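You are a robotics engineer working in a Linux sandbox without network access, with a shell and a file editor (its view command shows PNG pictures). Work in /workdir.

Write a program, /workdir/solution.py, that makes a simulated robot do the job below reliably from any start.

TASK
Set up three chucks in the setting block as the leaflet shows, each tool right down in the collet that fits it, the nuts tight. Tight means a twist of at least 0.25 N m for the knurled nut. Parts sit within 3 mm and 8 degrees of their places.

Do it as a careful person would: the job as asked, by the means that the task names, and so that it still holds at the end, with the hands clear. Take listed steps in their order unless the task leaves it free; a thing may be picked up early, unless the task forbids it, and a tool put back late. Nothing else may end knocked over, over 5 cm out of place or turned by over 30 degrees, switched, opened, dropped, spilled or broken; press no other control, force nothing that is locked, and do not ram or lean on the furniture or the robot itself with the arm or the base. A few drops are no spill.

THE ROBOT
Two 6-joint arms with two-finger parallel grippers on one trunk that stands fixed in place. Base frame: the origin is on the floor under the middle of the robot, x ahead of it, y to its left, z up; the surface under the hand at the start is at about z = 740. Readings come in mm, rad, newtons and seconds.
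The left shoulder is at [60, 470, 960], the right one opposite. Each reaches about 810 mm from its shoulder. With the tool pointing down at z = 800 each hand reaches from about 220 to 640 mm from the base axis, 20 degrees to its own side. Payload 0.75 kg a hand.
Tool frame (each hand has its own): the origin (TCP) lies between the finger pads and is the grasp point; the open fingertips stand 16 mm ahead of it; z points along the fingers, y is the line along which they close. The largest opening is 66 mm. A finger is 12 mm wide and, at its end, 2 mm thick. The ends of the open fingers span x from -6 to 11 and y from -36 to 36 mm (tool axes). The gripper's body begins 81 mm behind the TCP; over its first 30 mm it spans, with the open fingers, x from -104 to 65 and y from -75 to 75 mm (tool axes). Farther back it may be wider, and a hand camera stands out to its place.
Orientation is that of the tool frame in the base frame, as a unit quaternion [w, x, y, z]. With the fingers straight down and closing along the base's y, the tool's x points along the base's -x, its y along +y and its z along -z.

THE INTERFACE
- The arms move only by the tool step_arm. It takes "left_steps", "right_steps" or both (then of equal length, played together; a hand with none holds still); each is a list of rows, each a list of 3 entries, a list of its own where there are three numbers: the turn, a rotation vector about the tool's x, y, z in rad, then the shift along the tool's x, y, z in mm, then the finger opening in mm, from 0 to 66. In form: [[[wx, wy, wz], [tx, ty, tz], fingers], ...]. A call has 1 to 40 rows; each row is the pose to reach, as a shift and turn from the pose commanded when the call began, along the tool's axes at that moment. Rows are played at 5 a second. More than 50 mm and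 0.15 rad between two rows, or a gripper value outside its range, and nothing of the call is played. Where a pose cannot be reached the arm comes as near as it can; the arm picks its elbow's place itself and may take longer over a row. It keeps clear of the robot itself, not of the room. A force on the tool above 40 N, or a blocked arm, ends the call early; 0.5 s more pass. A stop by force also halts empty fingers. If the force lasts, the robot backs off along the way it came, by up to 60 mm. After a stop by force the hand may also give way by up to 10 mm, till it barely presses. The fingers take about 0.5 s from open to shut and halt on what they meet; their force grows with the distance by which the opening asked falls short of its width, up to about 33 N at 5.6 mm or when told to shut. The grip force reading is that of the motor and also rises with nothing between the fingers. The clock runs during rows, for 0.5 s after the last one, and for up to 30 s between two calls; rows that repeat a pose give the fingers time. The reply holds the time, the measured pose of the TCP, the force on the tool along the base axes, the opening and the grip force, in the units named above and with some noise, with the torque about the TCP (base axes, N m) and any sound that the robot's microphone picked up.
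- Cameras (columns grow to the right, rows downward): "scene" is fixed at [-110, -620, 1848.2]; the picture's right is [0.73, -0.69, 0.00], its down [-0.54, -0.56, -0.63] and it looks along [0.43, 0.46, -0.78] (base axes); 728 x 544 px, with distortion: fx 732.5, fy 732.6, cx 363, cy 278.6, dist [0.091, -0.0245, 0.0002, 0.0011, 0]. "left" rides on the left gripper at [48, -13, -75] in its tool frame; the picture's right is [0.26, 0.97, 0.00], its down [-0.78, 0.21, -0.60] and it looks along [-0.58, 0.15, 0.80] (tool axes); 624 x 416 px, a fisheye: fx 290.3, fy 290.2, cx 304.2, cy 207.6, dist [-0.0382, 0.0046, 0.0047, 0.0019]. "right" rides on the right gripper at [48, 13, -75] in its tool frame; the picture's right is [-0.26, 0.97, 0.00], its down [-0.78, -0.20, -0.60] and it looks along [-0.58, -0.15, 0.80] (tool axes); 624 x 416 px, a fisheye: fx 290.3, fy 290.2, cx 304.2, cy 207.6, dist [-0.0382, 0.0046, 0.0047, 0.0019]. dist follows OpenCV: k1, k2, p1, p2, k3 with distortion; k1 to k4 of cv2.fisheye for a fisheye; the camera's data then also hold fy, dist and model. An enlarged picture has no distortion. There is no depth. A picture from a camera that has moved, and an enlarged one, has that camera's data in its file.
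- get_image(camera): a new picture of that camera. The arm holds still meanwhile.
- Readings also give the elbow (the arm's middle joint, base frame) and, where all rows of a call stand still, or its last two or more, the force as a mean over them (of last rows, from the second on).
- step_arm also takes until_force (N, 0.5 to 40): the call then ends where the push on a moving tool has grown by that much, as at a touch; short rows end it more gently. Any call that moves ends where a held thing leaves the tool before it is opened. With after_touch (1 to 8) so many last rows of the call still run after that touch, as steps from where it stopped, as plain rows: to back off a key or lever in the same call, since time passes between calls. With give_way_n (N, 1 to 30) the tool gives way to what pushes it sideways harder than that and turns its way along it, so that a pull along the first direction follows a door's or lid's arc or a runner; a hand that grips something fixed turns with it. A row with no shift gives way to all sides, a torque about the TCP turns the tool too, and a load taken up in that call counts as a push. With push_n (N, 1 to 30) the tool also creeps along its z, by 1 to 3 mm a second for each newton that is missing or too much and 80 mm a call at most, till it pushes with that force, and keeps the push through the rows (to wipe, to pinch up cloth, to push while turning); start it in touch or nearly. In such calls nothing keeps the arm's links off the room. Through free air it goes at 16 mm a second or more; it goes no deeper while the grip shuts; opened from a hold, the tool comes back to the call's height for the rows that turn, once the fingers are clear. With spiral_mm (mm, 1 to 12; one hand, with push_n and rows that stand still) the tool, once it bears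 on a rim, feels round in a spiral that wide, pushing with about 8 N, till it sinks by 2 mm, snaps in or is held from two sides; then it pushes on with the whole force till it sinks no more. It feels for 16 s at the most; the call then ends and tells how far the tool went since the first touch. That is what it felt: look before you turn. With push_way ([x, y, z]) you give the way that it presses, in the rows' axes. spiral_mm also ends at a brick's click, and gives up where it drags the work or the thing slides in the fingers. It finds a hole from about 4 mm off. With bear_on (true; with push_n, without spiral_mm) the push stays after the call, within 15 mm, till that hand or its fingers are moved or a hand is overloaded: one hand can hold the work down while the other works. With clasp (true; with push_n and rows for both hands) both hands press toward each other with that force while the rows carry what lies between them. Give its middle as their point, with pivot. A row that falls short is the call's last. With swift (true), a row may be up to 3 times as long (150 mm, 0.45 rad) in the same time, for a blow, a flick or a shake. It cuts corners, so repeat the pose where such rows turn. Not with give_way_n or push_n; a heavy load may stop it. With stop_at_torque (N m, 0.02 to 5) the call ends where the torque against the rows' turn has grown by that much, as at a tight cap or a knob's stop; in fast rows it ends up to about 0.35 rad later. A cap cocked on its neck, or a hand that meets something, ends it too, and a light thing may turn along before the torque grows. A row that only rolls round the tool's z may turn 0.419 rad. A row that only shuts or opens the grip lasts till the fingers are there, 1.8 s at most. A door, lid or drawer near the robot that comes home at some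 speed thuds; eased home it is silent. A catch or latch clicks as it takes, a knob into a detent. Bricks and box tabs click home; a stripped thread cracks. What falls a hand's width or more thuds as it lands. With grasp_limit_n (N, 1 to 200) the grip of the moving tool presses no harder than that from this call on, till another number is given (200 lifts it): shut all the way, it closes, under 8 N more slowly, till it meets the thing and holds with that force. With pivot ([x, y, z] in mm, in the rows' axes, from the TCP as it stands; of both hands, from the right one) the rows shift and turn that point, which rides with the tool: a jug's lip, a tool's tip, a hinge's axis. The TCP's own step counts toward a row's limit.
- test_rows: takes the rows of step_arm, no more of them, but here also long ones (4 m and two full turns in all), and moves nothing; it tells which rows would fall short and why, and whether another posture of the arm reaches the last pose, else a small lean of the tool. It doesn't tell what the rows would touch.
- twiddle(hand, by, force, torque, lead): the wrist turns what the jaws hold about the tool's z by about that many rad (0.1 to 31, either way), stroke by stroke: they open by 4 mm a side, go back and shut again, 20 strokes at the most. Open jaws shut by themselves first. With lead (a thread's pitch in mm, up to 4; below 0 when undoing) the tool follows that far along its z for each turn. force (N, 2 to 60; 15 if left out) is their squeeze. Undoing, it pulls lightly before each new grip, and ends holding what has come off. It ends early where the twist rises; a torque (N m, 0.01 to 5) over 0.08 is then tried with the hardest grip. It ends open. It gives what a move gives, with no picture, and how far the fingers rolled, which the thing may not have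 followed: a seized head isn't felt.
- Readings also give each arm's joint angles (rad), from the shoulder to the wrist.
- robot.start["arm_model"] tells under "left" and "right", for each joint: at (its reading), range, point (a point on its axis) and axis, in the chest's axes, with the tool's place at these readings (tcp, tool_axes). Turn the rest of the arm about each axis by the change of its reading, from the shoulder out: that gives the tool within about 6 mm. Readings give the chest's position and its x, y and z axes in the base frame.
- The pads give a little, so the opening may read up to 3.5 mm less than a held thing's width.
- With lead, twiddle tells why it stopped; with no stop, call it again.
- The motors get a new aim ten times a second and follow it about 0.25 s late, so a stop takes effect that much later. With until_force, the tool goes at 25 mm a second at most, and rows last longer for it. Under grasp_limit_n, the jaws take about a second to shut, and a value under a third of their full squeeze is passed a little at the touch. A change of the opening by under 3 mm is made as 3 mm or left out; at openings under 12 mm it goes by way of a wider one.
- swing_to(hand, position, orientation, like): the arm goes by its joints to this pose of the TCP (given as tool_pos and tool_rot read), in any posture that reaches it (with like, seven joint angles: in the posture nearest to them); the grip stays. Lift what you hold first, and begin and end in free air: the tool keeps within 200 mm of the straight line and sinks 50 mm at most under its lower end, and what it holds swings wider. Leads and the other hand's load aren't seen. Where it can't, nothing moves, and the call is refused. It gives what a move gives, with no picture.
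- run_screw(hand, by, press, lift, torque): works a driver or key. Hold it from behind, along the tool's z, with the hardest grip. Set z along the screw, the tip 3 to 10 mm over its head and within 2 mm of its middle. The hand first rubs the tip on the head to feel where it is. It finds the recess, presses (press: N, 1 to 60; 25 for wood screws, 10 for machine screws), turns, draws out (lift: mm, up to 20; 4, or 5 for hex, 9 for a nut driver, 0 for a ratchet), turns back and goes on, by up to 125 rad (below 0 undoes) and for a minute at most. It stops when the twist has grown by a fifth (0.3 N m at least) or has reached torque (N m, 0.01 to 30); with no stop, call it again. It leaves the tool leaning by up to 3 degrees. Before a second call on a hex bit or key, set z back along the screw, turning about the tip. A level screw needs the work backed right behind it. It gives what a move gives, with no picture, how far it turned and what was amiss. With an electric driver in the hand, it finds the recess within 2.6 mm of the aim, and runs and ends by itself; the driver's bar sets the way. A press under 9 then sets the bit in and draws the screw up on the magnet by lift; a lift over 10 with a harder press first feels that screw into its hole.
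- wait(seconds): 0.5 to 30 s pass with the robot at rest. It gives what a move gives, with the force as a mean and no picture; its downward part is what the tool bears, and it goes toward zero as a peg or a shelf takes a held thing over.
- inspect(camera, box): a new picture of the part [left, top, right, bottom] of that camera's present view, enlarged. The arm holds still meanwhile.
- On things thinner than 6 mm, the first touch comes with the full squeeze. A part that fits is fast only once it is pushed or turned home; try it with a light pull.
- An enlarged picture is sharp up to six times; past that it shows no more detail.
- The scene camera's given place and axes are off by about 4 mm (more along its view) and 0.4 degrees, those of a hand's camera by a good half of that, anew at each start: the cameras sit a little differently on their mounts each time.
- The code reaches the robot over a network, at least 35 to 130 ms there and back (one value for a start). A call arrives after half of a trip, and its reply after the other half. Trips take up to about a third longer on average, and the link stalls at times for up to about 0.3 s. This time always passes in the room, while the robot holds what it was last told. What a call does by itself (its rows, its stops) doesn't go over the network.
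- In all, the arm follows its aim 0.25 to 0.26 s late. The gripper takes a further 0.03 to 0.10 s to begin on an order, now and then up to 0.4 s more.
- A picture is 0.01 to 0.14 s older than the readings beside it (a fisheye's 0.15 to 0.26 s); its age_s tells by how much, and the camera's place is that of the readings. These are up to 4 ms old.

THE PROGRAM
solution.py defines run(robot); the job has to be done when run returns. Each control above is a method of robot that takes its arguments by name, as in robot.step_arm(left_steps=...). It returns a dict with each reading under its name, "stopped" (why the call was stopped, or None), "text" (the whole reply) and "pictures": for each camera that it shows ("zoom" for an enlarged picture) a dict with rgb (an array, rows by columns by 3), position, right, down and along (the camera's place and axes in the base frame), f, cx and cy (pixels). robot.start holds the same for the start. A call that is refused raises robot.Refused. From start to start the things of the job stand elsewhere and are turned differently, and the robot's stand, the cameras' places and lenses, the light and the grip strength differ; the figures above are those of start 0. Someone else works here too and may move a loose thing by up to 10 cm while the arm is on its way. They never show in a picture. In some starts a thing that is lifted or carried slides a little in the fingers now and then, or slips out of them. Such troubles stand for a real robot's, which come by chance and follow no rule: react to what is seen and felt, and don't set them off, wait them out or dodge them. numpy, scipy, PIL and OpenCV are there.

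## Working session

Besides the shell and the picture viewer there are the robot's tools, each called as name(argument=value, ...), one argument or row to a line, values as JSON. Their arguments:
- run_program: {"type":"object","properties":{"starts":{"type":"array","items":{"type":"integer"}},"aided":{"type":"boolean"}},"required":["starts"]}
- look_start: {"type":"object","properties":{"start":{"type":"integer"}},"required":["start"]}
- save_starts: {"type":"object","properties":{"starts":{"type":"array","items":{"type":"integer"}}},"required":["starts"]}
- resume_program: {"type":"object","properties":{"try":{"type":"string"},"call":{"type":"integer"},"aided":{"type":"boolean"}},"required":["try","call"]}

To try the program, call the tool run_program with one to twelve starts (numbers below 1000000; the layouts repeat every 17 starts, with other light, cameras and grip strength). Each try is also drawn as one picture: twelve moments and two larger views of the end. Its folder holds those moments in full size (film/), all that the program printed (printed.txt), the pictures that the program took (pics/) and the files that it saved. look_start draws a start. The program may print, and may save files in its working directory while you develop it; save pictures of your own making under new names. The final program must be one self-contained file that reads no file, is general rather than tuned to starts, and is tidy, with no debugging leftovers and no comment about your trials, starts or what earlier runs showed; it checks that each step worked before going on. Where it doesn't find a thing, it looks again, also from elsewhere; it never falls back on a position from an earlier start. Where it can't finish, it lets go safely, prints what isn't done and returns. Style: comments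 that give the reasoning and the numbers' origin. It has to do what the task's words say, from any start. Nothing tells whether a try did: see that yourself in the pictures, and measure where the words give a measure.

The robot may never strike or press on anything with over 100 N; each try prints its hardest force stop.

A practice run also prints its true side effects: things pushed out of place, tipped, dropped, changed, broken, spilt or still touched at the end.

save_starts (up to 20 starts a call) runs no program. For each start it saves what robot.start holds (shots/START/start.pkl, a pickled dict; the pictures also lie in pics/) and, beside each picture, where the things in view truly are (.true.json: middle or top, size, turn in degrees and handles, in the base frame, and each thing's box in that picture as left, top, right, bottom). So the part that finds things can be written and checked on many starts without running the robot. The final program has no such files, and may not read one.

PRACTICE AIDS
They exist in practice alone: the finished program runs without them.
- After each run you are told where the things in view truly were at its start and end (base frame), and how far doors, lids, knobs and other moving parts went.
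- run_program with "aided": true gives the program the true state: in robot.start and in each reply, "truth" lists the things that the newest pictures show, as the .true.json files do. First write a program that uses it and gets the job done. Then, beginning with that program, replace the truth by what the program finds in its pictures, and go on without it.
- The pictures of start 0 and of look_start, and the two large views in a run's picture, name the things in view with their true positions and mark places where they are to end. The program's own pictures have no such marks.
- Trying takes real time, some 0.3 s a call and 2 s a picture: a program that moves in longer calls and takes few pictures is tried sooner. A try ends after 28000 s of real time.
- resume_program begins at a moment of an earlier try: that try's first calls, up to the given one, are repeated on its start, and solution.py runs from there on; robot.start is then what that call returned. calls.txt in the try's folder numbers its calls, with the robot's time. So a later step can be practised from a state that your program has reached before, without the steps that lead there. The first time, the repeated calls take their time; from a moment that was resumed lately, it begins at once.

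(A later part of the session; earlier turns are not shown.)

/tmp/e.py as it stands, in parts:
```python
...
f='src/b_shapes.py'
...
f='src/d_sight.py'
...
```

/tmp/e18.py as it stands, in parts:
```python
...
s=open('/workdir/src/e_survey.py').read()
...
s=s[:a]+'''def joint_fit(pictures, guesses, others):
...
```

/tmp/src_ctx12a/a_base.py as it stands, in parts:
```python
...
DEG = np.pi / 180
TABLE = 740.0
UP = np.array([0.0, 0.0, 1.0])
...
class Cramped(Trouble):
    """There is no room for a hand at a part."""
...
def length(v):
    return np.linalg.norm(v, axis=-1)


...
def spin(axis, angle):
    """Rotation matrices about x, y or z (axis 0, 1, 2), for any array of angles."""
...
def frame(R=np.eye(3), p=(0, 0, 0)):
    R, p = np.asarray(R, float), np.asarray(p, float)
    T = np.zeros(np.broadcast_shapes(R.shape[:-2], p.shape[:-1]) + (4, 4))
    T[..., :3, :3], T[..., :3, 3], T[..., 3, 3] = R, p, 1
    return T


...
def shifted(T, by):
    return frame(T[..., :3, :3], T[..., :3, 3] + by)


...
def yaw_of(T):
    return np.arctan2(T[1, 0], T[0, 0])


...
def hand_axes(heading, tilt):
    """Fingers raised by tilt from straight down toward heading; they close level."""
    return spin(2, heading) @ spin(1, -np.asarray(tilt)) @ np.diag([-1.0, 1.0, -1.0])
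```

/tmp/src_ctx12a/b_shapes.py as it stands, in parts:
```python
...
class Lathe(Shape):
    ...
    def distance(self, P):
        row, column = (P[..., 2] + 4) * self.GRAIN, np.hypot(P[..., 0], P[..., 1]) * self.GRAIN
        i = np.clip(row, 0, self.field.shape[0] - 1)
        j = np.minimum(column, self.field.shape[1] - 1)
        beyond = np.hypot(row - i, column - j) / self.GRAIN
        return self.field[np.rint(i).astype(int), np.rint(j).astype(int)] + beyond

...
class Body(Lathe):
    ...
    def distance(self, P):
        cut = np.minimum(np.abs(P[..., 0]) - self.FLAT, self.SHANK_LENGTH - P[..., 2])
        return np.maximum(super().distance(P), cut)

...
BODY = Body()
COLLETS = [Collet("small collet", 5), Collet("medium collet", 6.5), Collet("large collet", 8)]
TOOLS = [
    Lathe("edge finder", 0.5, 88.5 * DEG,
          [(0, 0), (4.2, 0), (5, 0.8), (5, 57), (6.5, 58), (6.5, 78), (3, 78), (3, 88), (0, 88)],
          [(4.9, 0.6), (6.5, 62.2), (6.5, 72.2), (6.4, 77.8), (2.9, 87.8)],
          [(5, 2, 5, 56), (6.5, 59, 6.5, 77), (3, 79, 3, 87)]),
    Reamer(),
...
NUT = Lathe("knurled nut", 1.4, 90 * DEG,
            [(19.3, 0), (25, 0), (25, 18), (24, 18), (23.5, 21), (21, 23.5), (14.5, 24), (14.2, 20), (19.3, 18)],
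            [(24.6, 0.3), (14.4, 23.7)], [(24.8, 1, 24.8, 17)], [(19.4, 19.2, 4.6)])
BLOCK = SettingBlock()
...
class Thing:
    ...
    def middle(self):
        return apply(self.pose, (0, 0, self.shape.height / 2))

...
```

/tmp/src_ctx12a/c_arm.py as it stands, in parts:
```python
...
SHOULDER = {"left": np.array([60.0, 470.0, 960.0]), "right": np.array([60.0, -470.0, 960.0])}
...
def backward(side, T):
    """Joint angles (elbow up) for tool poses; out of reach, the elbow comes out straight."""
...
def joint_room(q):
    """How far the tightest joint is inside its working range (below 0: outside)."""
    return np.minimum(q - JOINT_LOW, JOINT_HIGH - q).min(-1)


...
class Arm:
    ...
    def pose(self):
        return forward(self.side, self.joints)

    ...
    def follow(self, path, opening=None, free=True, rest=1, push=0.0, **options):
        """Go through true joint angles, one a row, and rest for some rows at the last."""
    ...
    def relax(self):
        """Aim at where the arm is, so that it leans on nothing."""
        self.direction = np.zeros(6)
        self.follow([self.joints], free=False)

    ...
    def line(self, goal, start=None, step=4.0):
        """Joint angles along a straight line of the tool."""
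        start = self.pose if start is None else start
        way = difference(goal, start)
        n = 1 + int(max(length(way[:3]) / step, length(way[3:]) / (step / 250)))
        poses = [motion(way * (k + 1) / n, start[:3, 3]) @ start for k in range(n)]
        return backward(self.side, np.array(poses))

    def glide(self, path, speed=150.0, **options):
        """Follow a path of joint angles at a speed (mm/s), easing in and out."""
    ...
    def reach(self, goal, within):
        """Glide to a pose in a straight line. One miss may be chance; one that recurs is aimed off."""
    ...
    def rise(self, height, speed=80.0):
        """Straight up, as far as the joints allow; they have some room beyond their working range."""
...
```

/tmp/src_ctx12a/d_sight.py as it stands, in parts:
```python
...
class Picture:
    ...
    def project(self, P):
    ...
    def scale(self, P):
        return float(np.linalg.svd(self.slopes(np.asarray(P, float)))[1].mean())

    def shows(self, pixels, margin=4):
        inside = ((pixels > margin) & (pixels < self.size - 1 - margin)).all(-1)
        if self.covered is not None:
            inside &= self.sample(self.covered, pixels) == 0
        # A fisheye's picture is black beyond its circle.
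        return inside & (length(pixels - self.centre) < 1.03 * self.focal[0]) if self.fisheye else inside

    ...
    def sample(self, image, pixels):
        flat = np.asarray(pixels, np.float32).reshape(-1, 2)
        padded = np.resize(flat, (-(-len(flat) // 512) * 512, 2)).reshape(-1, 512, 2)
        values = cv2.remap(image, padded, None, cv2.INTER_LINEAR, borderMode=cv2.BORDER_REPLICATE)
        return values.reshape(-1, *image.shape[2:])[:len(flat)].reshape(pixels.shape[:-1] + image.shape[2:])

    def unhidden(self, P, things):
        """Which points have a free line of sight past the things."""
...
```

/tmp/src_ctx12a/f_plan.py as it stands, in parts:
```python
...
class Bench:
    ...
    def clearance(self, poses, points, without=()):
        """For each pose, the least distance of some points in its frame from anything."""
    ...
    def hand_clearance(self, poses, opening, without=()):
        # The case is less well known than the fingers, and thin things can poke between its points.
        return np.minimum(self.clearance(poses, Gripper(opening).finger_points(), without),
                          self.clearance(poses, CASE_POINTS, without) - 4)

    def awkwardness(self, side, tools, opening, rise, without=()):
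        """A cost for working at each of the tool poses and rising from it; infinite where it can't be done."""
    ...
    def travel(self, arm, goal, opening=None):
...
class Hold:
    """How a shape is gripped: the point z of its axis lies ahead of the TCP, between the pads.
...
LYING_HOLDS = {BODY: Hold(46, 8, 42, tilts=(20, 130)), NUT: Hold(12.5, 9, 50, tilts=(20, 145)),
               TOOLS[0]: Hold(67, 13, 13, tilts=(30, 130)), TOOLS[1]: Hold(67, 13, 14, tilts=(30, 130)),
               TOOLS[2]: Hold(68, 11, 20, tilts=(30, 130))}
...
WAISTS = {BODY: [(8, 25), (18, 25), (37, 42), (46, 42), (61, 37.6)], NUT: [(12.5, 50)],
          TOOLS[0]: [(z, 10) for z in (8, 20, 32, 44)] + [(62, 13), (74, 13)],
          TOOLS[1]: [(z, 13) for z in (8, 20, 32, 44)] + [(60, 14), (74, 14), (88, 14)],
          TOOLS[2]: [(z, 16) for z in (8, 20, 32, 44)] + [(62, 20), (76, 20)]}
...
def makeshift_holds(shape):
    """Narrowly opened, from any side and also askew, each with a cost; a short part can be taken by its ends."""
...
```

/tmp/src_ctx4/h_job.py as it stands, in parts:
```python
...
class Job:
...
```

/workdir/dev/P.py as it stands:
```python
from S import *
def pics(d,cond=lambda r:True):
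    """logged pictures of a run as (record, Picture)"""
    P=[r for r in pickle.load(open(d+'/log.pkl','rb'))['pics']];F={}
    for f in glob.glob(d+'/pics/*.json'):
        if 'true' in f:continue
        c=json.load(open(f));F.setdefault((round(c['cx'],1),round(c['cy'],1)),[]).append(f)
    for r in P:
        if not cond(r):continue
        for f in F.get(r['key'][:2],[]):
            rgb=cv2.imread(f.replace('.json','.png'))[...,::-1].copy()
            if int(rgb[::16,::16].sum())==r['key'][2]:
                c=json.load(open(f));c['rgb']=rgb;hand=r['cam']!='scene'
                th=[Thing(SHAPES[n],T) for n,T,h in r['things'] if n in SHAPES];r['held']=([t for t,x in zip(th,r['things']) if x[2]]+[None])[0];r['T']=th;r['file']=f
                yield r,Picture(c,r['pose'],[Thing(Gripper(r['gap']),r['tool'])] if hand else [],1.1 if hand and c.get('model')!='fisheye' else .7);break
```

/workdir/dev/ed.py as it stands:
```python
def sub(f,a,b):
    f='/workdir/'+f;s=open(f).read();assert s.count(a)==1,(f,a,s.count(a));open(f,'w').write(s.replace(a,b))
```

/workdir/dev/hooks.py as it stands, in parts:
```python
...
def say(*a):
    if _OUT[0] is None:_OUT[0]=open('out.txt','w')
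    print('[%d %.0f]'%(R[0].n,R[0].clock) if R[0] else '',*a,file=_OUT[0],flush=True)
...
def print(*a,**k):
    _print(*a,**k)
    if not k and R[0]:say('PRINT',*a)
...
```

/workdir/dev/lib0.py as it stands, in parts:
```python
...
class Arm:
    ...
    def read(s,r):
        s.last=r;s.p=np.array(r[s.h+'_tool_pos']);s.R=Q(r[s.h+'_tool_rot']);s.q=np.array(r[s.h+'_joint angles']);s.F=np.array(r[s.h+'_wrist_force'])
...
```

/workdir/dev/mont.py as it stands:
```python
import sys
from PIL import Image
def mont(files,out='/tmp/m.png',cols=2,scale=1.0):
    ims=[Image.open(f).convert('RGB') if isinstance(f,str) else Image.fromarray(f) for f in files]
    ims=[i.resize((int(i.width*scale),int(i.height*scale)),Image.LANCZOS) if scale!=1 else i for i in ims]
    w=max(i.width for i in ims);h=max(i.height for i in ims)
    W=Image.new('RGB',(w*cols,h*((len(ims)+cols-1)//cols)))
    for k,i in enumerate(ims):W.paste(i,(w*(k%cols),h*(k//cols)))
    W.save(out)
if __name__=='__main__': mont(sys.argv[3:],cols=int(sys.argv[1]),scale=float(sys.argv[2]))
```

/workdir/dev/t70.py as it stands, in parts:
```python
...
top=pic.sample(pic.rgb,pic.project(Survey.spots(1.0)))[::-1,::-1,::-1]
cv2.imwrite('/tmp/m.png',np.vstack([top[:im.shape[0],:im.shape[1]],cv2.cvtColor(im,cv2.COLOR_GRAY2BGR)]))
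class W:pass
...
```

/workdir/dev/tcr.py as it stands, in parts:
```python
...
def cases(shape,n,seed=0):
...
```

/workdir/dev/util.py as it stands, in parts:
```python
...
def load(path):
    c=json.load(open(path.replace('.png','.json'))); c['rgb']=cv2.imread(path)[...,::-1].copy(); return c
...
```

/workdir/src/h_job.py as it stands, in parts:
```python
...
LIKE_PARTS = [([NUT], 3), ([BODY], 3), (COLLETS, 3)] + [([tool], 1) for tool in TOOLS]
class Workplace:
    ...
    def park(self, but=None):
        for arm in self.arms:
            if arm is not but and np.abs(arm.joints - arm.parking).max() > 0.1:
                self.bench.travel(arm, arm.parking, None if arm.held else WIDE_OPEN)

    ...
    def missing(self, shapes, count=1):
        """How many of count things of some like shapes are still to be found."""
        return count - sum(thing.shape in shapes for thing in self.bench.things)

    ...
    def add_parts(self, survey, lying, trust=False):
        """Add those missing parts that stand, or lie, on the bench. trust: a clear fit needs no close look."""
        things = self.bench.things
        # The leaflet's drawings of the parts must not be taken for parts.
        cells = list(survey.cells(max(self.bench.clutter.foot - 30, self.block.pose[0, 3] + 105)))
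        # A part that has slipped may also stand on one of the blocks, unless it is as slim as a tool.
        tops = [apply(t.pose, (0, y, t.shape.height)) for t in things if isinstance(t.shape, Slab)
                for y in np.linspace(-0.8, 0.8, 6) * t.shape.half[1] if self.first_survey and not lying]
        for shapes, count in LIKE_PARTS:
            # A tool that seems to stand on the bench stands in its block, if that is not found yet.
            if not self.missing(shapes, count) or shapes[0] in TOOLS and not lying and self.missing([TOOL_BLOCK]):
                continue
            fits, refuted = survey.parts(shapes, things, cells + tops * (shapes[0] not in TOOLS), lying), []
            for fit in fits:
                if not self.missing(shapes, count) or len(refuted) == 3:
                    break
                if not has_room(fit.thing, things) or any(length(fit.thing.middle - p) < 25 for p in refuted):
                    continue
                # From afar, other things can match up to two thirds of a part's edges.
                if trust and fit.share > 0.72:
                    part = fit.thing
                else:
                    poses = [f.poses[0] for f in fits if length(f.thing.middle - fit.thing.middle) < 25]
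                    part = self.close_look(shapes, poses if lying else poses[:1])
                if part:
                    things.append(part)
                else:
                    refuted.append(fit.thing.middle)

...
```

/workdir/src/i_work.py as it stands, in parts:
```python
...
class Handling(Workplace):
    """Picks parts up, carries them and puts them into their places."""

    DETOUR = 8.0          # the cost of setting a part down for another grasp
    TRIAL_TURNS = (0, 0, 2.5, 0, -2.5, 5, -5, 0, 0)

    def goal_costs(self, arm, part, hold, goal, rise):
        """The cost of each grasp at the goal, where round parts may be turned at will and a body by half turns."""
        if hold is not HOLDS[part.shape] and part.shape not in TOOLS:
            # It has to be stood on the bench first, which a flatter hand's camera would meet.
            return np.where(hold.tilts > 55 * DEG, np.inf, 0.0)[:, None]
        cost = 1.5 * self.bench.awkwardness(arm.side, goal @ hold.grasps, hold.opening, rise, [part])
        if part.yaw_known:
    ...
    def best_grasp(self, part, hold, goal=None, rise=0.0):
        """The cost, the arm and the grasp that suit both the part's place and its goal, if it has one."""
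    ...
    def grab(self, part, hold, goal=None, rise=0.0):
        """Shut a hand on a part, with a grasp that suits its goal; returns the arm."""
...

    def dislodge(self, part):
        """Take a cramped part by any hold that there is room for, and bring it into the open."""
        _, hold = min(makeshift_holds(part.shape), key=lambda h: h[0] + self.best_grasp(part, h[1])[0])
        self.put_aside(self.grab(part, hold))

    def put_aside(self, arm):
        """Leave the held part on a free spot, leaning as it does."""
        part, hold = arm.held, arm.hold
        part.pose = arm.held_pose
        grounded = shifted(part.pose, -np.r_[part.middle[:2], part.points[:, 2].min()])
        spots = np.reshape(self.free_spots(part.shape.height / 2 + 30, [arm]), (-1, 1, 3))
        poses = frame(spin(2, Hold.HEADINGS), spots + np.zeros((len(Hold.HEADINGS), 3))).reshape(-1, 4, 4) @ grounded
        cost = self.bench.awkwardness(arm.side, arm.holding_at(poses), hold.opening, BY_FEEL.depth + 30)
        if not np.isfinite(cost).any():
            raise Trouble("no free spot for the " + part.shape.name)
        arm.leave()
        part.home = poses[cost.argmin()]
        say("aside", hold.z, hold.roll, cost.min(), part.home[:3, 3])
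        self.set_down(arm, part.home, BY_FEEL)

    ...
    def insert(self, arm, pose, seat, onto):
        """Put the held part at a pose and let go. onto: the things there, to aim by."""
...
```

```bash
cd /workdir && python3 - <<'E'
import sys; sys.path.insert(0,'dev')
from ed import sub
sub('src/h_job.py','''        for shapes, count in LIKE_PARTS:
            for part in [t for t in gone if t.shape in shapes][:self.missing(shapes, count)]:
''','''        gone = [t for t in gone if all(length(t.middle - found.middle) > 8 for found in self.bench.things)]
        for shapes, count in LIKE_PARTS:
            for part in [t for t in gone if t.shape in shapes][:self.missing(shapes, count)]:
''')
sub('src/i_work.py','''        """Take a cramped part by any hold that there is room for, and bring it into the open."""
        _, hold = min(makeshift_holds(part.shape), key=lambda h: h[0] + self.best_grasp(part, h[1])[0])
        self.put_aside(self.grab(part, hold))
''','''        """Bring a cramped part into the open, by any hold that there is room for, or else by a push."""
        cost, hold = min(((extra + self.best_grasp(part, hold)[0], hold) for extra, hold in makeshift_holds(part.shape)),
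                         key=lambda f: f[0])
        if np.isfinite(cost):
            self.put_aside(self.grab(part, hold))
        elif not part.upright:
            self.nudge(part)

    def best_push(self, part):
        """The arm, its first pose, the way and the length of a push that brings a part well out toward a shoulder."""
        bench, points, found = self.bench, part.points, []
        turns = hand_axes(*np.meshgrid(Hold.HEADINGS[::2], np.arange(0, 71, 10) * DEG)).reshape(-1, 3, 3)
        for way in spin(2, Hold.HEADINGS[::3])[:, :, 0]:
            marks = np.arange(10, 81, 10)
            free = bench.clearance(frame(p=marks[:, None] * way + 3 * UP), points, [part]) > -1
            room = marks[np.minimum.accumulate(free)][1:]
            # The fingertips start behind it, below its middle, and as far back as the hand's lean calls for.
            rear = part.middle + ((points - part.middle) @ way).min() * way
            rear[2] = (part.middle[2] + points[:, 2].min()) / 2 + 1
            gaps = np.repeat([10, 18, 28], len(turns))
            tools = frame(np.tile(turns, (3, 1, 1)), rear - gaps[:, None] * way) @ frame(p=(-3, 0, -16))
            for arm in self.arms if len(room) else []:
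                cost = bench.awkwardness(arm.side, tools, self.FORK, 40) + gaps / 10
                for far in room:
                    fine = np.isfinite(cost)
                    ends = shifted(tools[fine], (gaps[fine, None] + far - 10) * way)
                    cost[fine] = np.maximum(cost[fine], bench.awkwardness(arm.side, ends, self.FORK, 40, [part]))
                    away = min(length(part.middle + far * way - shoulder) for shoulder in SHOULDER.values())
                    k = cost.argmin()
                    found.append((cost[k] + away / 10 - far / 10, arm, tools[k], way, gaps[k] + far - 10))
        cost, *push = min(found, key=lambda f: f[0], default=[np.inf])
        if not np.isfinite(cost):
            raise Cramped("no hand can get at the " + part.shape.name)
        return push

    def nudge(self, part):
        """Push a lying part along with the fingertips, in short steps, and no farther than it goes easily."""
        arm, tool, way, far = self.best_push(part)
        say("nudge", arm.side, tool[:3, 3], tool[:3, 2], way, far)
        self.park(but=arm)
        self.bench.travel(arm, backward(arm.side, shifted(tool, 40 * UP)), self.FORK)
        arm.glide(arm.line(shifted(tool, 10 * UP)), speed=60)
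        arm.reach(tool, 3)
        for done in np.arange(5, far + 1, 5):
            goal = shifted(tool, done * way)
            arm.follow([backward(arm.side, goal)], free=False)
            say("  push", (goal - arm.pose)[:3, 3], arm.reply[arm.side + "_wrist_force"])
            # Free of any load, the hand keeps within 5 mm of its aim.
            if length((goal - arm.pose)[:3, 3]) > 8:
                break
        part.pose = shifted(part.pose, (arm.pose - tool)[:3, 3] @ way * way)
        arm.relax()
        arm.rise(40)
''')
sub('src/i_work.py','''    TRIAL_TURNS =''','''    FORK = 12.0           # the opening for a push: wide enough to keep a part from skidding off
    TRIAL_TURNS =''')
E
cd dev && cat > tnu.py <<'E'
from tcr import *
import S;S.say=lambda *a:None
class MA:
    def __init__(s,side):s.side=side;s.held=None
def job(b):
    J=Job.__new__(Job);J.arms=[MA('right'),MA('left')];J.bench=b;J.misses=[];return J
def can(p,b):
    if np.isfinite(cost(p,b,[LYING_HOLDS[p.shape]])):return 'usual'
    if np.isfinite(cost(p,b,[h for _,h in makeshift_holds(p.shape)])):return 'makeshift'
shape={'b':BODY,'c':COLLETS[1],'t':TOOLS[0],'r':TOOLS[1],'n':NUT,'x':TOOLS[2]}[sys.argv[1]]
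C=cases(shape,int(sys.argv[2]),7);n=0
for p,b in C:
    if can(p,b):continue
    n+=1;log=[p.middle[:2].round().tolist(),round(yaw_of(p.pose)/DEG),'block %.0f'%[t for t in b.things if t.shape is BLOCK][0].pose[0,3]];J=job(b);t=time.time()
    for k in range(4):
        try:arm,tool,way,far=J.best_push(p)
        except Trouble as e:log.append('NOPUSH');break
        p.pose=shifted(p.pose,way*(far-10));log.append('%s t%.0f w%.0f %d'%(arm.side[0],np.arccos(-tool[2,2])/DEG,np.arctan2(way[1],way[0])/DEG,far))
        c=can(p,b)
        if c:log.append(c);break
    print(log,'%.0fs'%(time.time()-t),flush=True)
print(n,'of',len(C))
E
(timeout 560 python3 tnu.py b 80 > /tmp/nb.txt 2>&1 &) ; timeout 560 python3 tnu.py t 50 > /tmp/nt.txt 2>&1; cat /tmp/nb.txt /tmp/nt.txt
```

```text
[[664.0, 96.0], -32, 'block 538', 'l t40 w-105 28', 'NOPUSH'] 3s
[[615.0, -5.0], -1, 'block 538', 'NOPUSH'] 1s
[[654.0, -44.0], 110, 'block 538', 'NOPUSH'] 0s
[[658.0, -7.0], 62, 'block 544', 'NOPUSH'] 0s
4 of 80
[[534.0, -343.0], 28, 'block 538', 'NOPUSH'] 7s
[[565.0, -95.0], -166, 'block 537', 'r t30 w0 20', 'r t40 w0 20', 'NOPUSH'] 44s
[[543.0, -130.0], -177, 'block 541', 'NOPUSH'] 3s
[[620.0, -292.0], 3, 'block 584', 'NOPUSH'] 4s
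[[485.0, -295.0], -8, 'block 491', 'NOPUSH'] 6s
[[483.0, -144.0], 34, 'block 537', 'r t30 w30 48', 'NOPUSH'] 27s
[[650.0, -41.0], 55, 'block 541', 'NOPUSH'] 0s
[[497.0, -292.0], -16, 'block 491', 'r t10 w-15 28', 'NOPUSH'] 41s
8 of 50
```

```bash
cd /workdir/dev && cat > tnu2.py <<'E'
from tcr import *
import S;S.say=lambda *a:None
C=cases(BODY,80,7)
C=[c for c in C if c[0].middle[:2].round().tolist() in ([664.,96.],[615.,-5.],[654.,-44.],[658.,-7.])]
im=np.full((500,4*400,3),255,np.uint8)
for n,(p,b) in enumerate(C):
    print(p.middle,[(t.shape.name,t.middle.round().tolist()) for t in b.things if length(t.middle-p.middle)<170],b.clutter.foot)
    X,Y=np.meshgrid(np.arange(760,410,-.7),p.middle[1]+np.arange(140,-140,-.7),indexing='ij')
    for z,col in((745,200),(760,160),(790,110)):
        d=b.distance(np.stack([X,Y,X*0+z],-1).reshape(-1,3)).reshape(X.shape);im[:,n*400:n*400+400][d[:500,:400]<0]=col
    points=p.points
    turns = hand_axes(*np.meshgrid(Hold.HEADINGS[::2], np.arange(0, 71, 10) * DEG)).reshape(-1, 3, 3)
    for way in spin(2, Hold.HEADINGS[::6])[:, :, 0]:
        marks = np.arange(10, 81, 10)
        free = b.clearance(frame(p=marks[:, None] * way + 3 * UP), points, [p]) > -1
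        rear = p.middle + ((points - p.middle) @ way).min() * way
        rear[2] = (p.middle[2] + points[:, 2].min()) / 2 + 1
        gaps = np.repeat([10, 18, 28], len(turns))
        tools = frame(np.tile(turns, (3, 1, 1)), rear - gaps[:, None] * way) @ frame(p=(-3, 0, -16))
        print(round(np.arctan2(way[1],way[0])/DEG),np.minimum.accumulate(free).sum(),[( (joint_room(backward(s,tools))>0).sum(),np.isfinite(b.awkwardness(s,tools,12,40)).sum()) for s in('left','right')])
cv2.imwrite('/tmp/m.png',im)
E
python3 tnu2.py | sed 's/np.int64//g'
```

```text
[664.37  96.26 759.95] [('chuck block', [524.0, 126.0, 755.0]), ('chuck body', [539.0, 7.0, 782.0]), ('chuck body', [664.0, 96.0, 760.0])] 690
0 0 [((114), (0)), ((0), (0))]
30 0 [((82), (0)), ((0), (0))]
60 0 [((33), (0)), ((0), (0))]
90 0 [((0), (0)), ((0), (0))]
120 2 [((0), (0)), ((0), (0))]
150 2 [((0), (0)), ((0), (0))]
180 2 [((0), (0)), ((0), (0))]
-150 3 [((0), (0)), ((0), (0))]
-120 8 [((37), (0)), ((0), (0))]
-90 0 [((88), (29)), ((0), (0))]
-60 0 [((112), (0)), ((0), (0))]
-30 0 [((107), (0)), ((0), (0))]
[614.95  -5.3  759.51] [('chuck block', [501.0, 48.0, 755.0]), ('chuck body', [539.0, -90.0, 782.0]), ('chuck body', [615.0, -5.0, 760.0])] 670
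0 0 [((75), (0)), ((86), (2))]
30 0 [((29), (2)), ((104), (0))]
60 0 [((0), (0)), ((83), (0))]
90 0 [((0), (0)), ((62), (0))]
120 0 [((0), (0)), ((23), (0))]
150 0 [((0), (0)), ((0), (0))]
180 0 [((0), (0)), ((0), (0))]
-150 6 [((0), (0)), ((0), (0))]
-120 4 [((15), (0)), ((0), (0))]
-90 4 [((46), (0)), ((0), (0))]
-60 5 [((86), (0)), ((1), (0))]
-30 3 [((96), (0)), ((43), (0))]
[654.22 -43.79 760.89] [('setting block', [538.0, -165.0, 760.0]), ('chuck body', [654.0, -44.0, 761.0])] 673.0026565706702
0 0 [((0), (0)), ((69), (1))]
30 0 [((0), (0)), ((70), (5))]
60 0 [((0), (0)), ((79), (10))]
90 8 [((0), (0)), ((55), (1))]
120 5 [((0), (0)), ((6), (0))]
150 4 [((0), (0)), ((0), (0))]
180 6 [((0), (0)), ((0), (0))]
-150 6 [((0), (0)), ((0), (0))]
-120 8 [((0), (0)), ((0), (0))]
-90 8 [((0), (0)), ((0), (0))]
-60 0 [((6), (0)), ((0), (0))]
-30 0 [((6), (0)), ((37), (0))]
[658.33  -7.07 760.89] [('chuck block', [528.0, 32.0, 755.0]), ('chuck body', [658.0, -7.0, 761.0])] 679.2352087243129
0 0 [((5), (0)), ((18), (0))]
30 0 [((0), (0)), ((50), (0))]
60 0 [((0), (0)), ((44), (0))]
90 8 [((0), (0)), ((15), (0))]
120 2 [((0), (0)), ((0), (0))]
150 1 [((0), (0)), ((0), (0))]
180 1 [((0), (0)), ((0), (0))]
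-150 2 [((0), (0)), ((0), (0))]
-120 8 [((0), (0)), ((0), (0))]
-90 8 [((7), (0)), ((0), (0))]
-60 0 [((28), (0)), ((0), (0))]
-30 0 [((11), (0)), ((0), (0))]
```

```bash
cd /workdir && python3 - <<'E'
import re
s=open('src/i_work.py').read()
a=s.index('    def dislodge(');b=s.index('    def put_aside(')
open('/tmp/nudge_code.py','w').write(s[a:b])
s=s[:a]+'''    def dislodge(self, part):
        """Take a cramped part by any hold that there is room for, and bring it into the open."""
        _, hold = min(makeshift_holds(part.shape), key=lambda h: h[0] + self.best_grasp(part, h[1])[0])
        self.put_aside(self.grab(part, hold))

'''+s[b:]
s=s.replace("    FORK = 12.0           # the opening for a push: wide enough to keep a part from skidding off\n","")
open('src/i_work.py','w').write(s)
E
cd dev && cat > tnu3.py <<'E'
from tcr import *
import S;S.say=lambda *a:None
shape={'b':BODY,'c':COLLETS[1],'t':TOOLS[0],'r':TOOLS[1],'n':NUT,'x':TOOLS[2]}[sys.argv[1]]
C=cases(shape,int(sys.argv[2]),7)
def can(p,b):
    if np.isfinite(cost(p,b,[LYING_HOLDS[p.shape]])):return 'usual'
    if np.isfinite(cost(p,b,[h for _,h in makeshift_holds(p.shape)])):return 'makeshift'
C=[c for c in C if not can(*c)]
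def best(p,b,spare,rise=40,lim=0):
    out=-99
    for z,w in WAISTS[p.shape]:
      for skew in range(-45,46,15):
        h=Hold(z,max(LYING_HOLDS[p.shape].ahead,19.5-w/2),w,40,(0,180),skew*DEG,spare+abs(skew)/3)
        T=(p.pose@h.grasps).reshape(-1,4,4)
        ok=np.max([np.min([joint_room(backward(s,shifted(T,u*UP))) for u in(0,rise/2,rise)],0) for s in('left','right')],0)>lim
        T=T[ok];T=T[T[:,2,2]<-0.2]
        if len(T):out=max(out,b.hand_clearance(shifted(T,4*UP),h.opening,[p]).max())
    return round(out,1)
ims=[]
for p,b in C:
    print(p.middle.round(),'spare9',best(p,b,9),'spare2',best(p,b,2),'spare-2',best(p,b,-2),'joints',best(p,b,9,10,-.12),flush=True)
    im=np.full((300,300,3),255,np.uint8)
    X,Y=np.meshgrid(p.middle[0]+np.arange(105,-105,-.7),p.middle[1]+np.arange(105,-105,-.7),indexing='ij')
    for z,col in((745,200),(760,160),(790,110)):
        d=b.distance(np.stack([X,Y,X*0+z],-1).reshape(-1,3)).reshape(X.shape);im[d[:300,:300]<0]=col
    im[0]=im[:,0]=0;ims.append(im)
ims+=[ims[0]*0]*(-len(ims)%4)
cv2.imwrite('/tmp/m%s.png'%sys.argv[1],np.vstack([np.hstack(ims[k:k+4]) for k in range(0,len(ims),4)]))
E
(timeout 560 python3 tnu3.py b 80 > /tmp/nb.txt 2>&1 &) ; timeout 560 python3 tnu3.py t 50 > /tmp/nt.txt 2>&1; cat /tmp/nb.txt /tmp/nt.txt
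```

```text
[664.  96. 760.] spare9 0.8 spare2 1.4 spare-2 2.4 joints 5.1
[615.  -5. 760.] spare9 -5.4 spare2 -5.4 spare-2 -5.4 joints 3.3
[654. -44. 761.] spare9 -16.6 spare2 -16.6 spare-2 -16.6 joints 5.2
[658.  -7. 761.] spare9 -99 spare2 -99 spare-2 -99 joints -5.8
[ 534. -343.  746.] spare9 -1.1 spare2 1.5 spare-2 2.9 joints -1.1
[565. -95. 746.] spare9 1.3 spare2 2.2 spare-2 4.1 joints 4.4
[ 543. -130.  746.] spare9 -0.8 spare2 -1.2 spare-2 -0.2 joints -0.3
[ 620. -292.  746.] spare9 -6.0 spare2 -4.3 spare-2 -3.0 joints -5.8
[ 485. -295.  746.] spare9 -4.8 spare2 -2.3 spare-2 -1.0 joints -4.8
[ 483. -144.  746.] spare9 -1.3 spare2 0.9 spare-2 2.3 joints -0.9
[650. -41. 746.] spare9 -2.8 spare2 -2.8 spare-2 -2.8 joints 0.9
```

```bash
cd /workdir/dev && cat > tnu4.py <<'E'
from tcr import *
import S;S.say=lambda *a:None
st=pickle.load(open('/workdir/shots/0/start.pkl','rb'))
print([(j['range']) for j in st['arm_model']['right']['joints']] if 'joints' in st['arm_model']['right'] else st['arm_model']['right'])
C=cases(BODY,80,7)
C=[c for c in C if c[0].middle[:2].round().tolist() in ([664.,96.],[615.,-5.],[654.,-44.],[658.,-7.])]
for p,b in C:
    found=[]
    for z,w in WAISTS[p.shape]:
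      for skew in range(-45,46,15):
        h=Hold(z,max(LYING_HOLDS[p.shape].ahead,19.5-w/2),w,40,(0,180),skew*DEG,9+abs(skew)/3)
        T=(p.pose@h.grasps).reshape(-1,4,4)
        for s in('left','right'):
            q=backward(s,T);r=joint_room(q);ok=r>-.15
            if ok.any():
                c=b.hand_clearance(shifted(T[ok],4*UP),h.opening)
                found+=[(round(float(rr),2),round(float(cc),1),s,z,skew,qq.round(2).tolist(),round(float(joint_room(backward(s,shifted(t,40*UP)))),2),round(np.arccos(-t[2,2])/DEG)) for rr,cc,qq,t in zip(r[ok],c,q[ok],T[ok]) if cc>3]
    print(p.middle.round());[print('  ',f) for f in sorted(found,reverse=True)[:4]]
E
python3 tnu4.py
```

```text
{'at': [0.7086, 0.12985, 0.0, 1.43361, -0.00175, 1.59855, 0.70511], 'range': [[-3.05433, 3.05433], [-1.81514, 1.22173], [0.0, 0.0], [0.03491, 3.10669], [-3.05433, 3.05433], [-1.8326, 2.19911], [-3.05433, 3.05433]], 'point': [[60.0, -470.0, -48.0], [60.0, -470.0, 0.0], [60.0, -470.0, 0.0], [134.3, -406.3, 289.8], [286.2, -276.1, 291.2], [362.1, -211.1, 291.9], [360.6, -212.6, 187.2]], 'axis': [[0.0, 0.0, 1.0], [-0.6507, 0.7593, 0.0], [0.0, 0.0, 0.0], [-0.6507, 0.7593, 0.0], [0.7593, 0.6507, 0.0073], [-0.6507, 0.7593, -0.0018], [-0.0145, -0.0147, -0.9998]], 'slides': [False, False, False, False, False, False, False], 'tcp': [359.3, -214.0, 92.2], 'tool_axes': [[-0.9999, -0.0026, 0.0137], [-0.0028, 0.9999, -0.0147], [-0.0137, -0.0147, -0.9998]]}
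[664.  96. 760.]
   (-0.03, 4.4, 'left', 46, 45, [-0.59, 1.2, 0.69, 0.32, 0.61, -0.94], 0.05, 40)
   (-0.13, 5.2, 'left', 46, 45, [-0.59, 1.3, 0.43, 0.26, 0.84, -0.85], -0.06, 35)
   (-0.14, 4.8, 'left', 46, 45, [-0.56, 1.31, 0.42, 0.12, 0.84, -0.73], -0.06, 33)
[615.  -5. 760.]
   (-0.12, 3.8, 'left', 37, 30, [-0.7, 1.29, 0.51, -0.06, 0.61, 0.04], -0.04, 42)
[654. -44. 761.]
   (-0.11, 4.0, 'right', 61, 15, [0.74, 1.28, 0.58, -0.57, 0.54, -0.33], -0.02, 49)
[658.  -7. 761.]
```

View /tmp/mt.png

```text
The path /tmp/mt.png does not exist. Please provide a valid path.
```

```bash
cd /workdir && for s in 200 203 205 209; do echo == $s; grep -B3 "turns" runs/048_start$s/out.txt | cut -c1-120; done; python3 - <<'E'
import json,glob
f=sorted(glob.glob('/workdir/shots/0/pics/*.true.json'))
for x in f:
    d=json.load(open(x));print(x,d.keys());print(d['things'][0])
E
```

```text
== 200
[444 824] stroke 20 True [ 0.17 -0.02  0.1 ] 21.6 [-0.19, -0.09, -0.05]
[449 830] !! stopped in row 4 (left hand): the torque grew by the amount asked; the commanded pose is now the measured o
[449 830] stroke 5 True [0.3  0.18 0.78] 20.8 [-0.08, -0.06, -0.08]
[452 833] turns 3.073716769326857
--
[619 1131]   reach [ 0.77 -2.25 -0.33]
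[621 1135] !! stopped in row 5 (right hand): the torque grew by the amount asked; the commanded pose is now the measured
[621 1135] stroke 12 True [ 1.21 -0.06  0.38] 19.8 [0.0, -0.08, -0.16]
[624 1138] turns 3.1114598259598334
--
[711 1343] stroke 47 True [-0.23  0.78 -0.49] 19.4 [-0.03, 0.05, -0.05]
[716 1350] !! stopped in row 4 (right hand): the torque grew by the amount asked; the commanded pose is now the measured
[716 1350] stroke 5 True [-0.62  0.19  0.81] 20.7 [0.0, -0.06, -0.09]
[719 1353] turns 3.14627842443116
== 203
[567 959] stroke 22 True [-0.29 -0.15 -0.24] 33.2 [0.08, 0.18, 0.12]
[572 967] !! stopped in row 6 (left hand): the torque grew by the amount asked; the commanded pose is now the measured o
[572 967] stroke 12 True [ 0.82 -0.74 -0.14] 30.7 [-0.23, -0.13, 0.12]
[575 970] turns 3.1061391215041567
--
[696 1241] stroke 55 False [ 9.06 -4.64  1.36] 28.3 [0.18, -0.32, 0.79]
[700 1250] !! stopped in row 9 (right hand): the torque grew by the amount asked; the commanded pose is now the measured
[700 1250] stroke 22 True [6.85 1.29 0.7 ] 30.9 [0.08, 0.05, 0.09]
[703 1254] turns 3.2545246501393628
--
[792 1463] stroke 30 True [-0.43  1.12 -0.12] 33.1 [0.05, -0.12, -0.04]
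[797 1470] !! stopped in row 3 (right hand): the torque grew by the amount asked; the commanded pose is now the measured
[797 1470] stroke 4 True [-1.01 -0.1   0.37] 33.2 [0.02, -0.11, -0.01]
[800 1473] turns 3.090862179697468
== 205
[587 1041] stroke 44 True [ 0.31 -1.08  0.24] 31.9 [0.14, 0.0, 0.17]
[592 1050] !! stopped in row 4 (left hand): the torque grew by the amount asked; the commanded pose is now the measured 
[592 1050] stroke 8 True [-0.3   0.73  0.54] 33.9 [-0.23, -0.05, -0.04]
[595 1053] turns 3.1380956178130055
--
[724 1330] !! stopped in row 7 (right hand): the torque grew by the amount asked; the commanded pose is now the measured
[724 1330] stroke 13 True [ 2.13 -0.96  0.25] 31.2 [0.02, 0.2, -0.09]
[729 1339] stroke 24 False [ 0.12 -1.39 -0.24] 30.6 [0.12, 0.02, 0.69]
[731 1342] turns 3.1706210993475477
--
[817 1547] stroke 20 True [-0.5  -0.36  0.13] 32.5 [0.05, -0.16, -0.04]
[822 1554] !! stopped in row 4 (right hand): the torque grew by the amount asked; the commanded pose is now the measured
[822 1554] stroke 4 True [-0.42  0.18  0.19] 32.8 [-0.03, -0.11, -0.05]
[825 1557] turns 3.0658372249996972
== 209
[473 779] stroke 19 True [ 0.86 -0.06  0.24] 32.8 [0.03, -0.07, -0.16]
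[478 786] !! stopped in row 4 (right hand): the torque grew by the amount asked; the commanded pose is now the measured 
[478 786] stroke 4 True [-0.5  -0.64  0.13] 33.4 [-0.11, -0.01, -0.13]
[481 790] turns 3.0618938592440035
--
[572 1010] stroke 22 True [ 0.35 -0.02 -0.04] 33.1 [0.09, 0.28, -0.1]
[577 1016] !! stopped in row 4 (right hand): the torque grew by the amount asked; the commanded pose is now the measured
[577 1016] stroke 5 True [0.06 0.65 0.02] 33.2 [-0.05, 0.14, -0.06]
[580 1019] turns 3.0740136885253087
--
[667 1210] stroke 23 True [-0.52 -0.01 -0.11] 32.7 [0.06, -0.15, -0.09]
[672 1216] !! stopped in row 3 (right hand): the torque grew by the amount asked; the commanded pose is now the measured
[672 1216] stroke 3 True [-0.53  0.22  0.08] 33.0 [0.17, -0.11, -0.12]
[675 1219] turns 3.074151214908925
/workdir/shots/0/pics/000_left.true.json dict_keys(['time_s', 'things'])
{'name': 'chuck body', 'centre': [366.0, -28.0, 773.0], 'size': [42.0, 42.0, 66.0], 'yaw': 127.0, 'tilt': 0, 'foot_top_z': [740.0, 806.0], 'box': [195, 93, 236, 135]}
/workdir/shots/0/pics/000_right.true.json dict_keys(['time_s', 'things'])
{'name': 'chuck body', 'centre': [366.0, -28.0, 773.0], 'size': [42.0, 42.0, 66.0], 'yaw': 127.0, 'tilt': 0, 'foot_top_z': [740.0, 806.0], 'box': [414, 36, 464, 76]}
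/workdir/shots/0/pics/000_scene.true.json dict_keys(['time_s', 'things'])
{'name': 'chuck body', 'centre': [366.0, -28.0, 773.0], 'size': [42.0, 42.0, 66.0], 'yaw': 127.0, 'tilt': 0, 'foot_top_z': [740.0, 806.0], 'box': [316, 316, 341, 350]}
```

View /workdir/runs/048_start207/film.png

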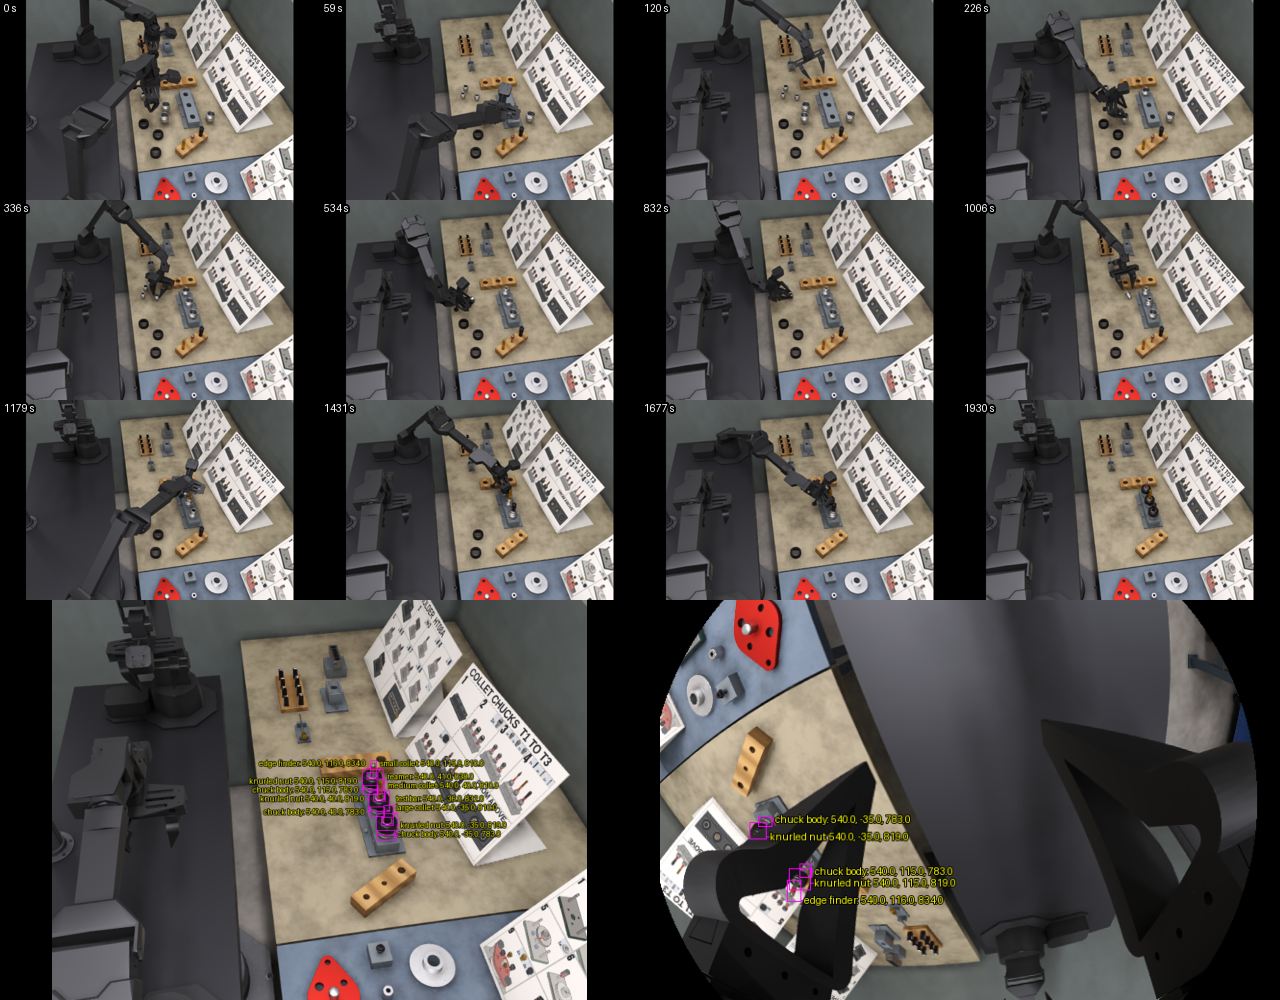

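```bash
cd /workdir/dev && cat P.py && cat > tleaf.py <<'E'
from P import *
seen={}
for d in sorted(glob.glob('/workdir/runs/04[0-8]_start*'),reverse=True):
    s=int(d.split('start')[-1])
    if s%17 in seen:continue
    try:L=pickle.load(open(d+'/log.pkl','rb'))['pics']
    except Exception:continue
    blk=[T for r in L[::-1][:1] for n,T,h in r['things'] if n=='setting block']
    if not blk:continue
    bx,by=blk[0][:2,3]
    u,v=np.meshgrid(np.arange(230,-230,-1.15),np.arange(330,0,-1.15))
    P=np.stack([bx+135+v*np.cos(63*DEG),by+u,TABLE+v*np.sin(63*DEG)],-1)
    best=None
    for r,p in pics(d,lambda r:r['cam']!='scene' and r['n']<45):
        px=p.project(P[::8,::8]);ok=p.shows(px)&p.unhidden(P[::8,::8].reshape(-1,3),[]).reshape(px.shape[:2])
        sc=ok.mean()**3*p.scale(P[140,200])
        if best is None or sc>best[0]:best=sc,p
    p=best[1];im=p.sample(p.rgb,p.project(P)).copy();cv2.putText(im,str(s%17),(4,20),0,.7,(255,0,0),2);seen[s%17]=im
print(sorted(seen))
ims=[seen[k] for k in sorted(seen)];ims+=[ims[0]*0]*(-len(ims)%4)
cv2.imwrite('/tmp/m.png',np.vstack([np.hstack(ims[k:k+4]) for k in range(0,len(ims),4)])[...,::-1])
E
timeout 550 python3 tleaf.py
```

```text
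from S import *
def pics(d,cond=lambda r:True):
    """logged pictures of a run as (record, Picture)"""
    P=[r for r in pickle.load(open(d+'/log.pkl','rb'))['pics']];F={}
    for f in glob.glob(d+'/pics/*.json'):
        if 'true' in f:continue
        c=json.load(open(f));F.setdefault((round(c['cx'],1),round(c['cy'],1)),[]).append(f)
    for r in P:
        if not cond(r):continue
        for f in F.get(r['key'][:2],[]):
            rgb=cv2.imread(f.replace('.json','.png'))[...,::-1].copy()
            if int(rgb[::16,::16].sum())==r['key'][2]:
                c=json.load(open(f));c['rgb']=rgb;hand=r['cam']!='scene'
                th=[Thing(SHAPES[n],T) for n,T,h in r['things'] if n in SHAPES];r['held']=([t for t,x in zip(th,r['things']) if x[2]]+[None])[0];r['T']=th;r['file']=f
                yield r,Picture(c,r['pose'],[Thing(Gripper(r['gap']),r['tool'])] if hand else [],1.1 if hand and c.get('model')!='fisheye' else .7);break
[0, 1, 2, 3, 4, 5, 6, 7, 8, 9, 10, 11, 12, 13, 14, 15, 16]
```

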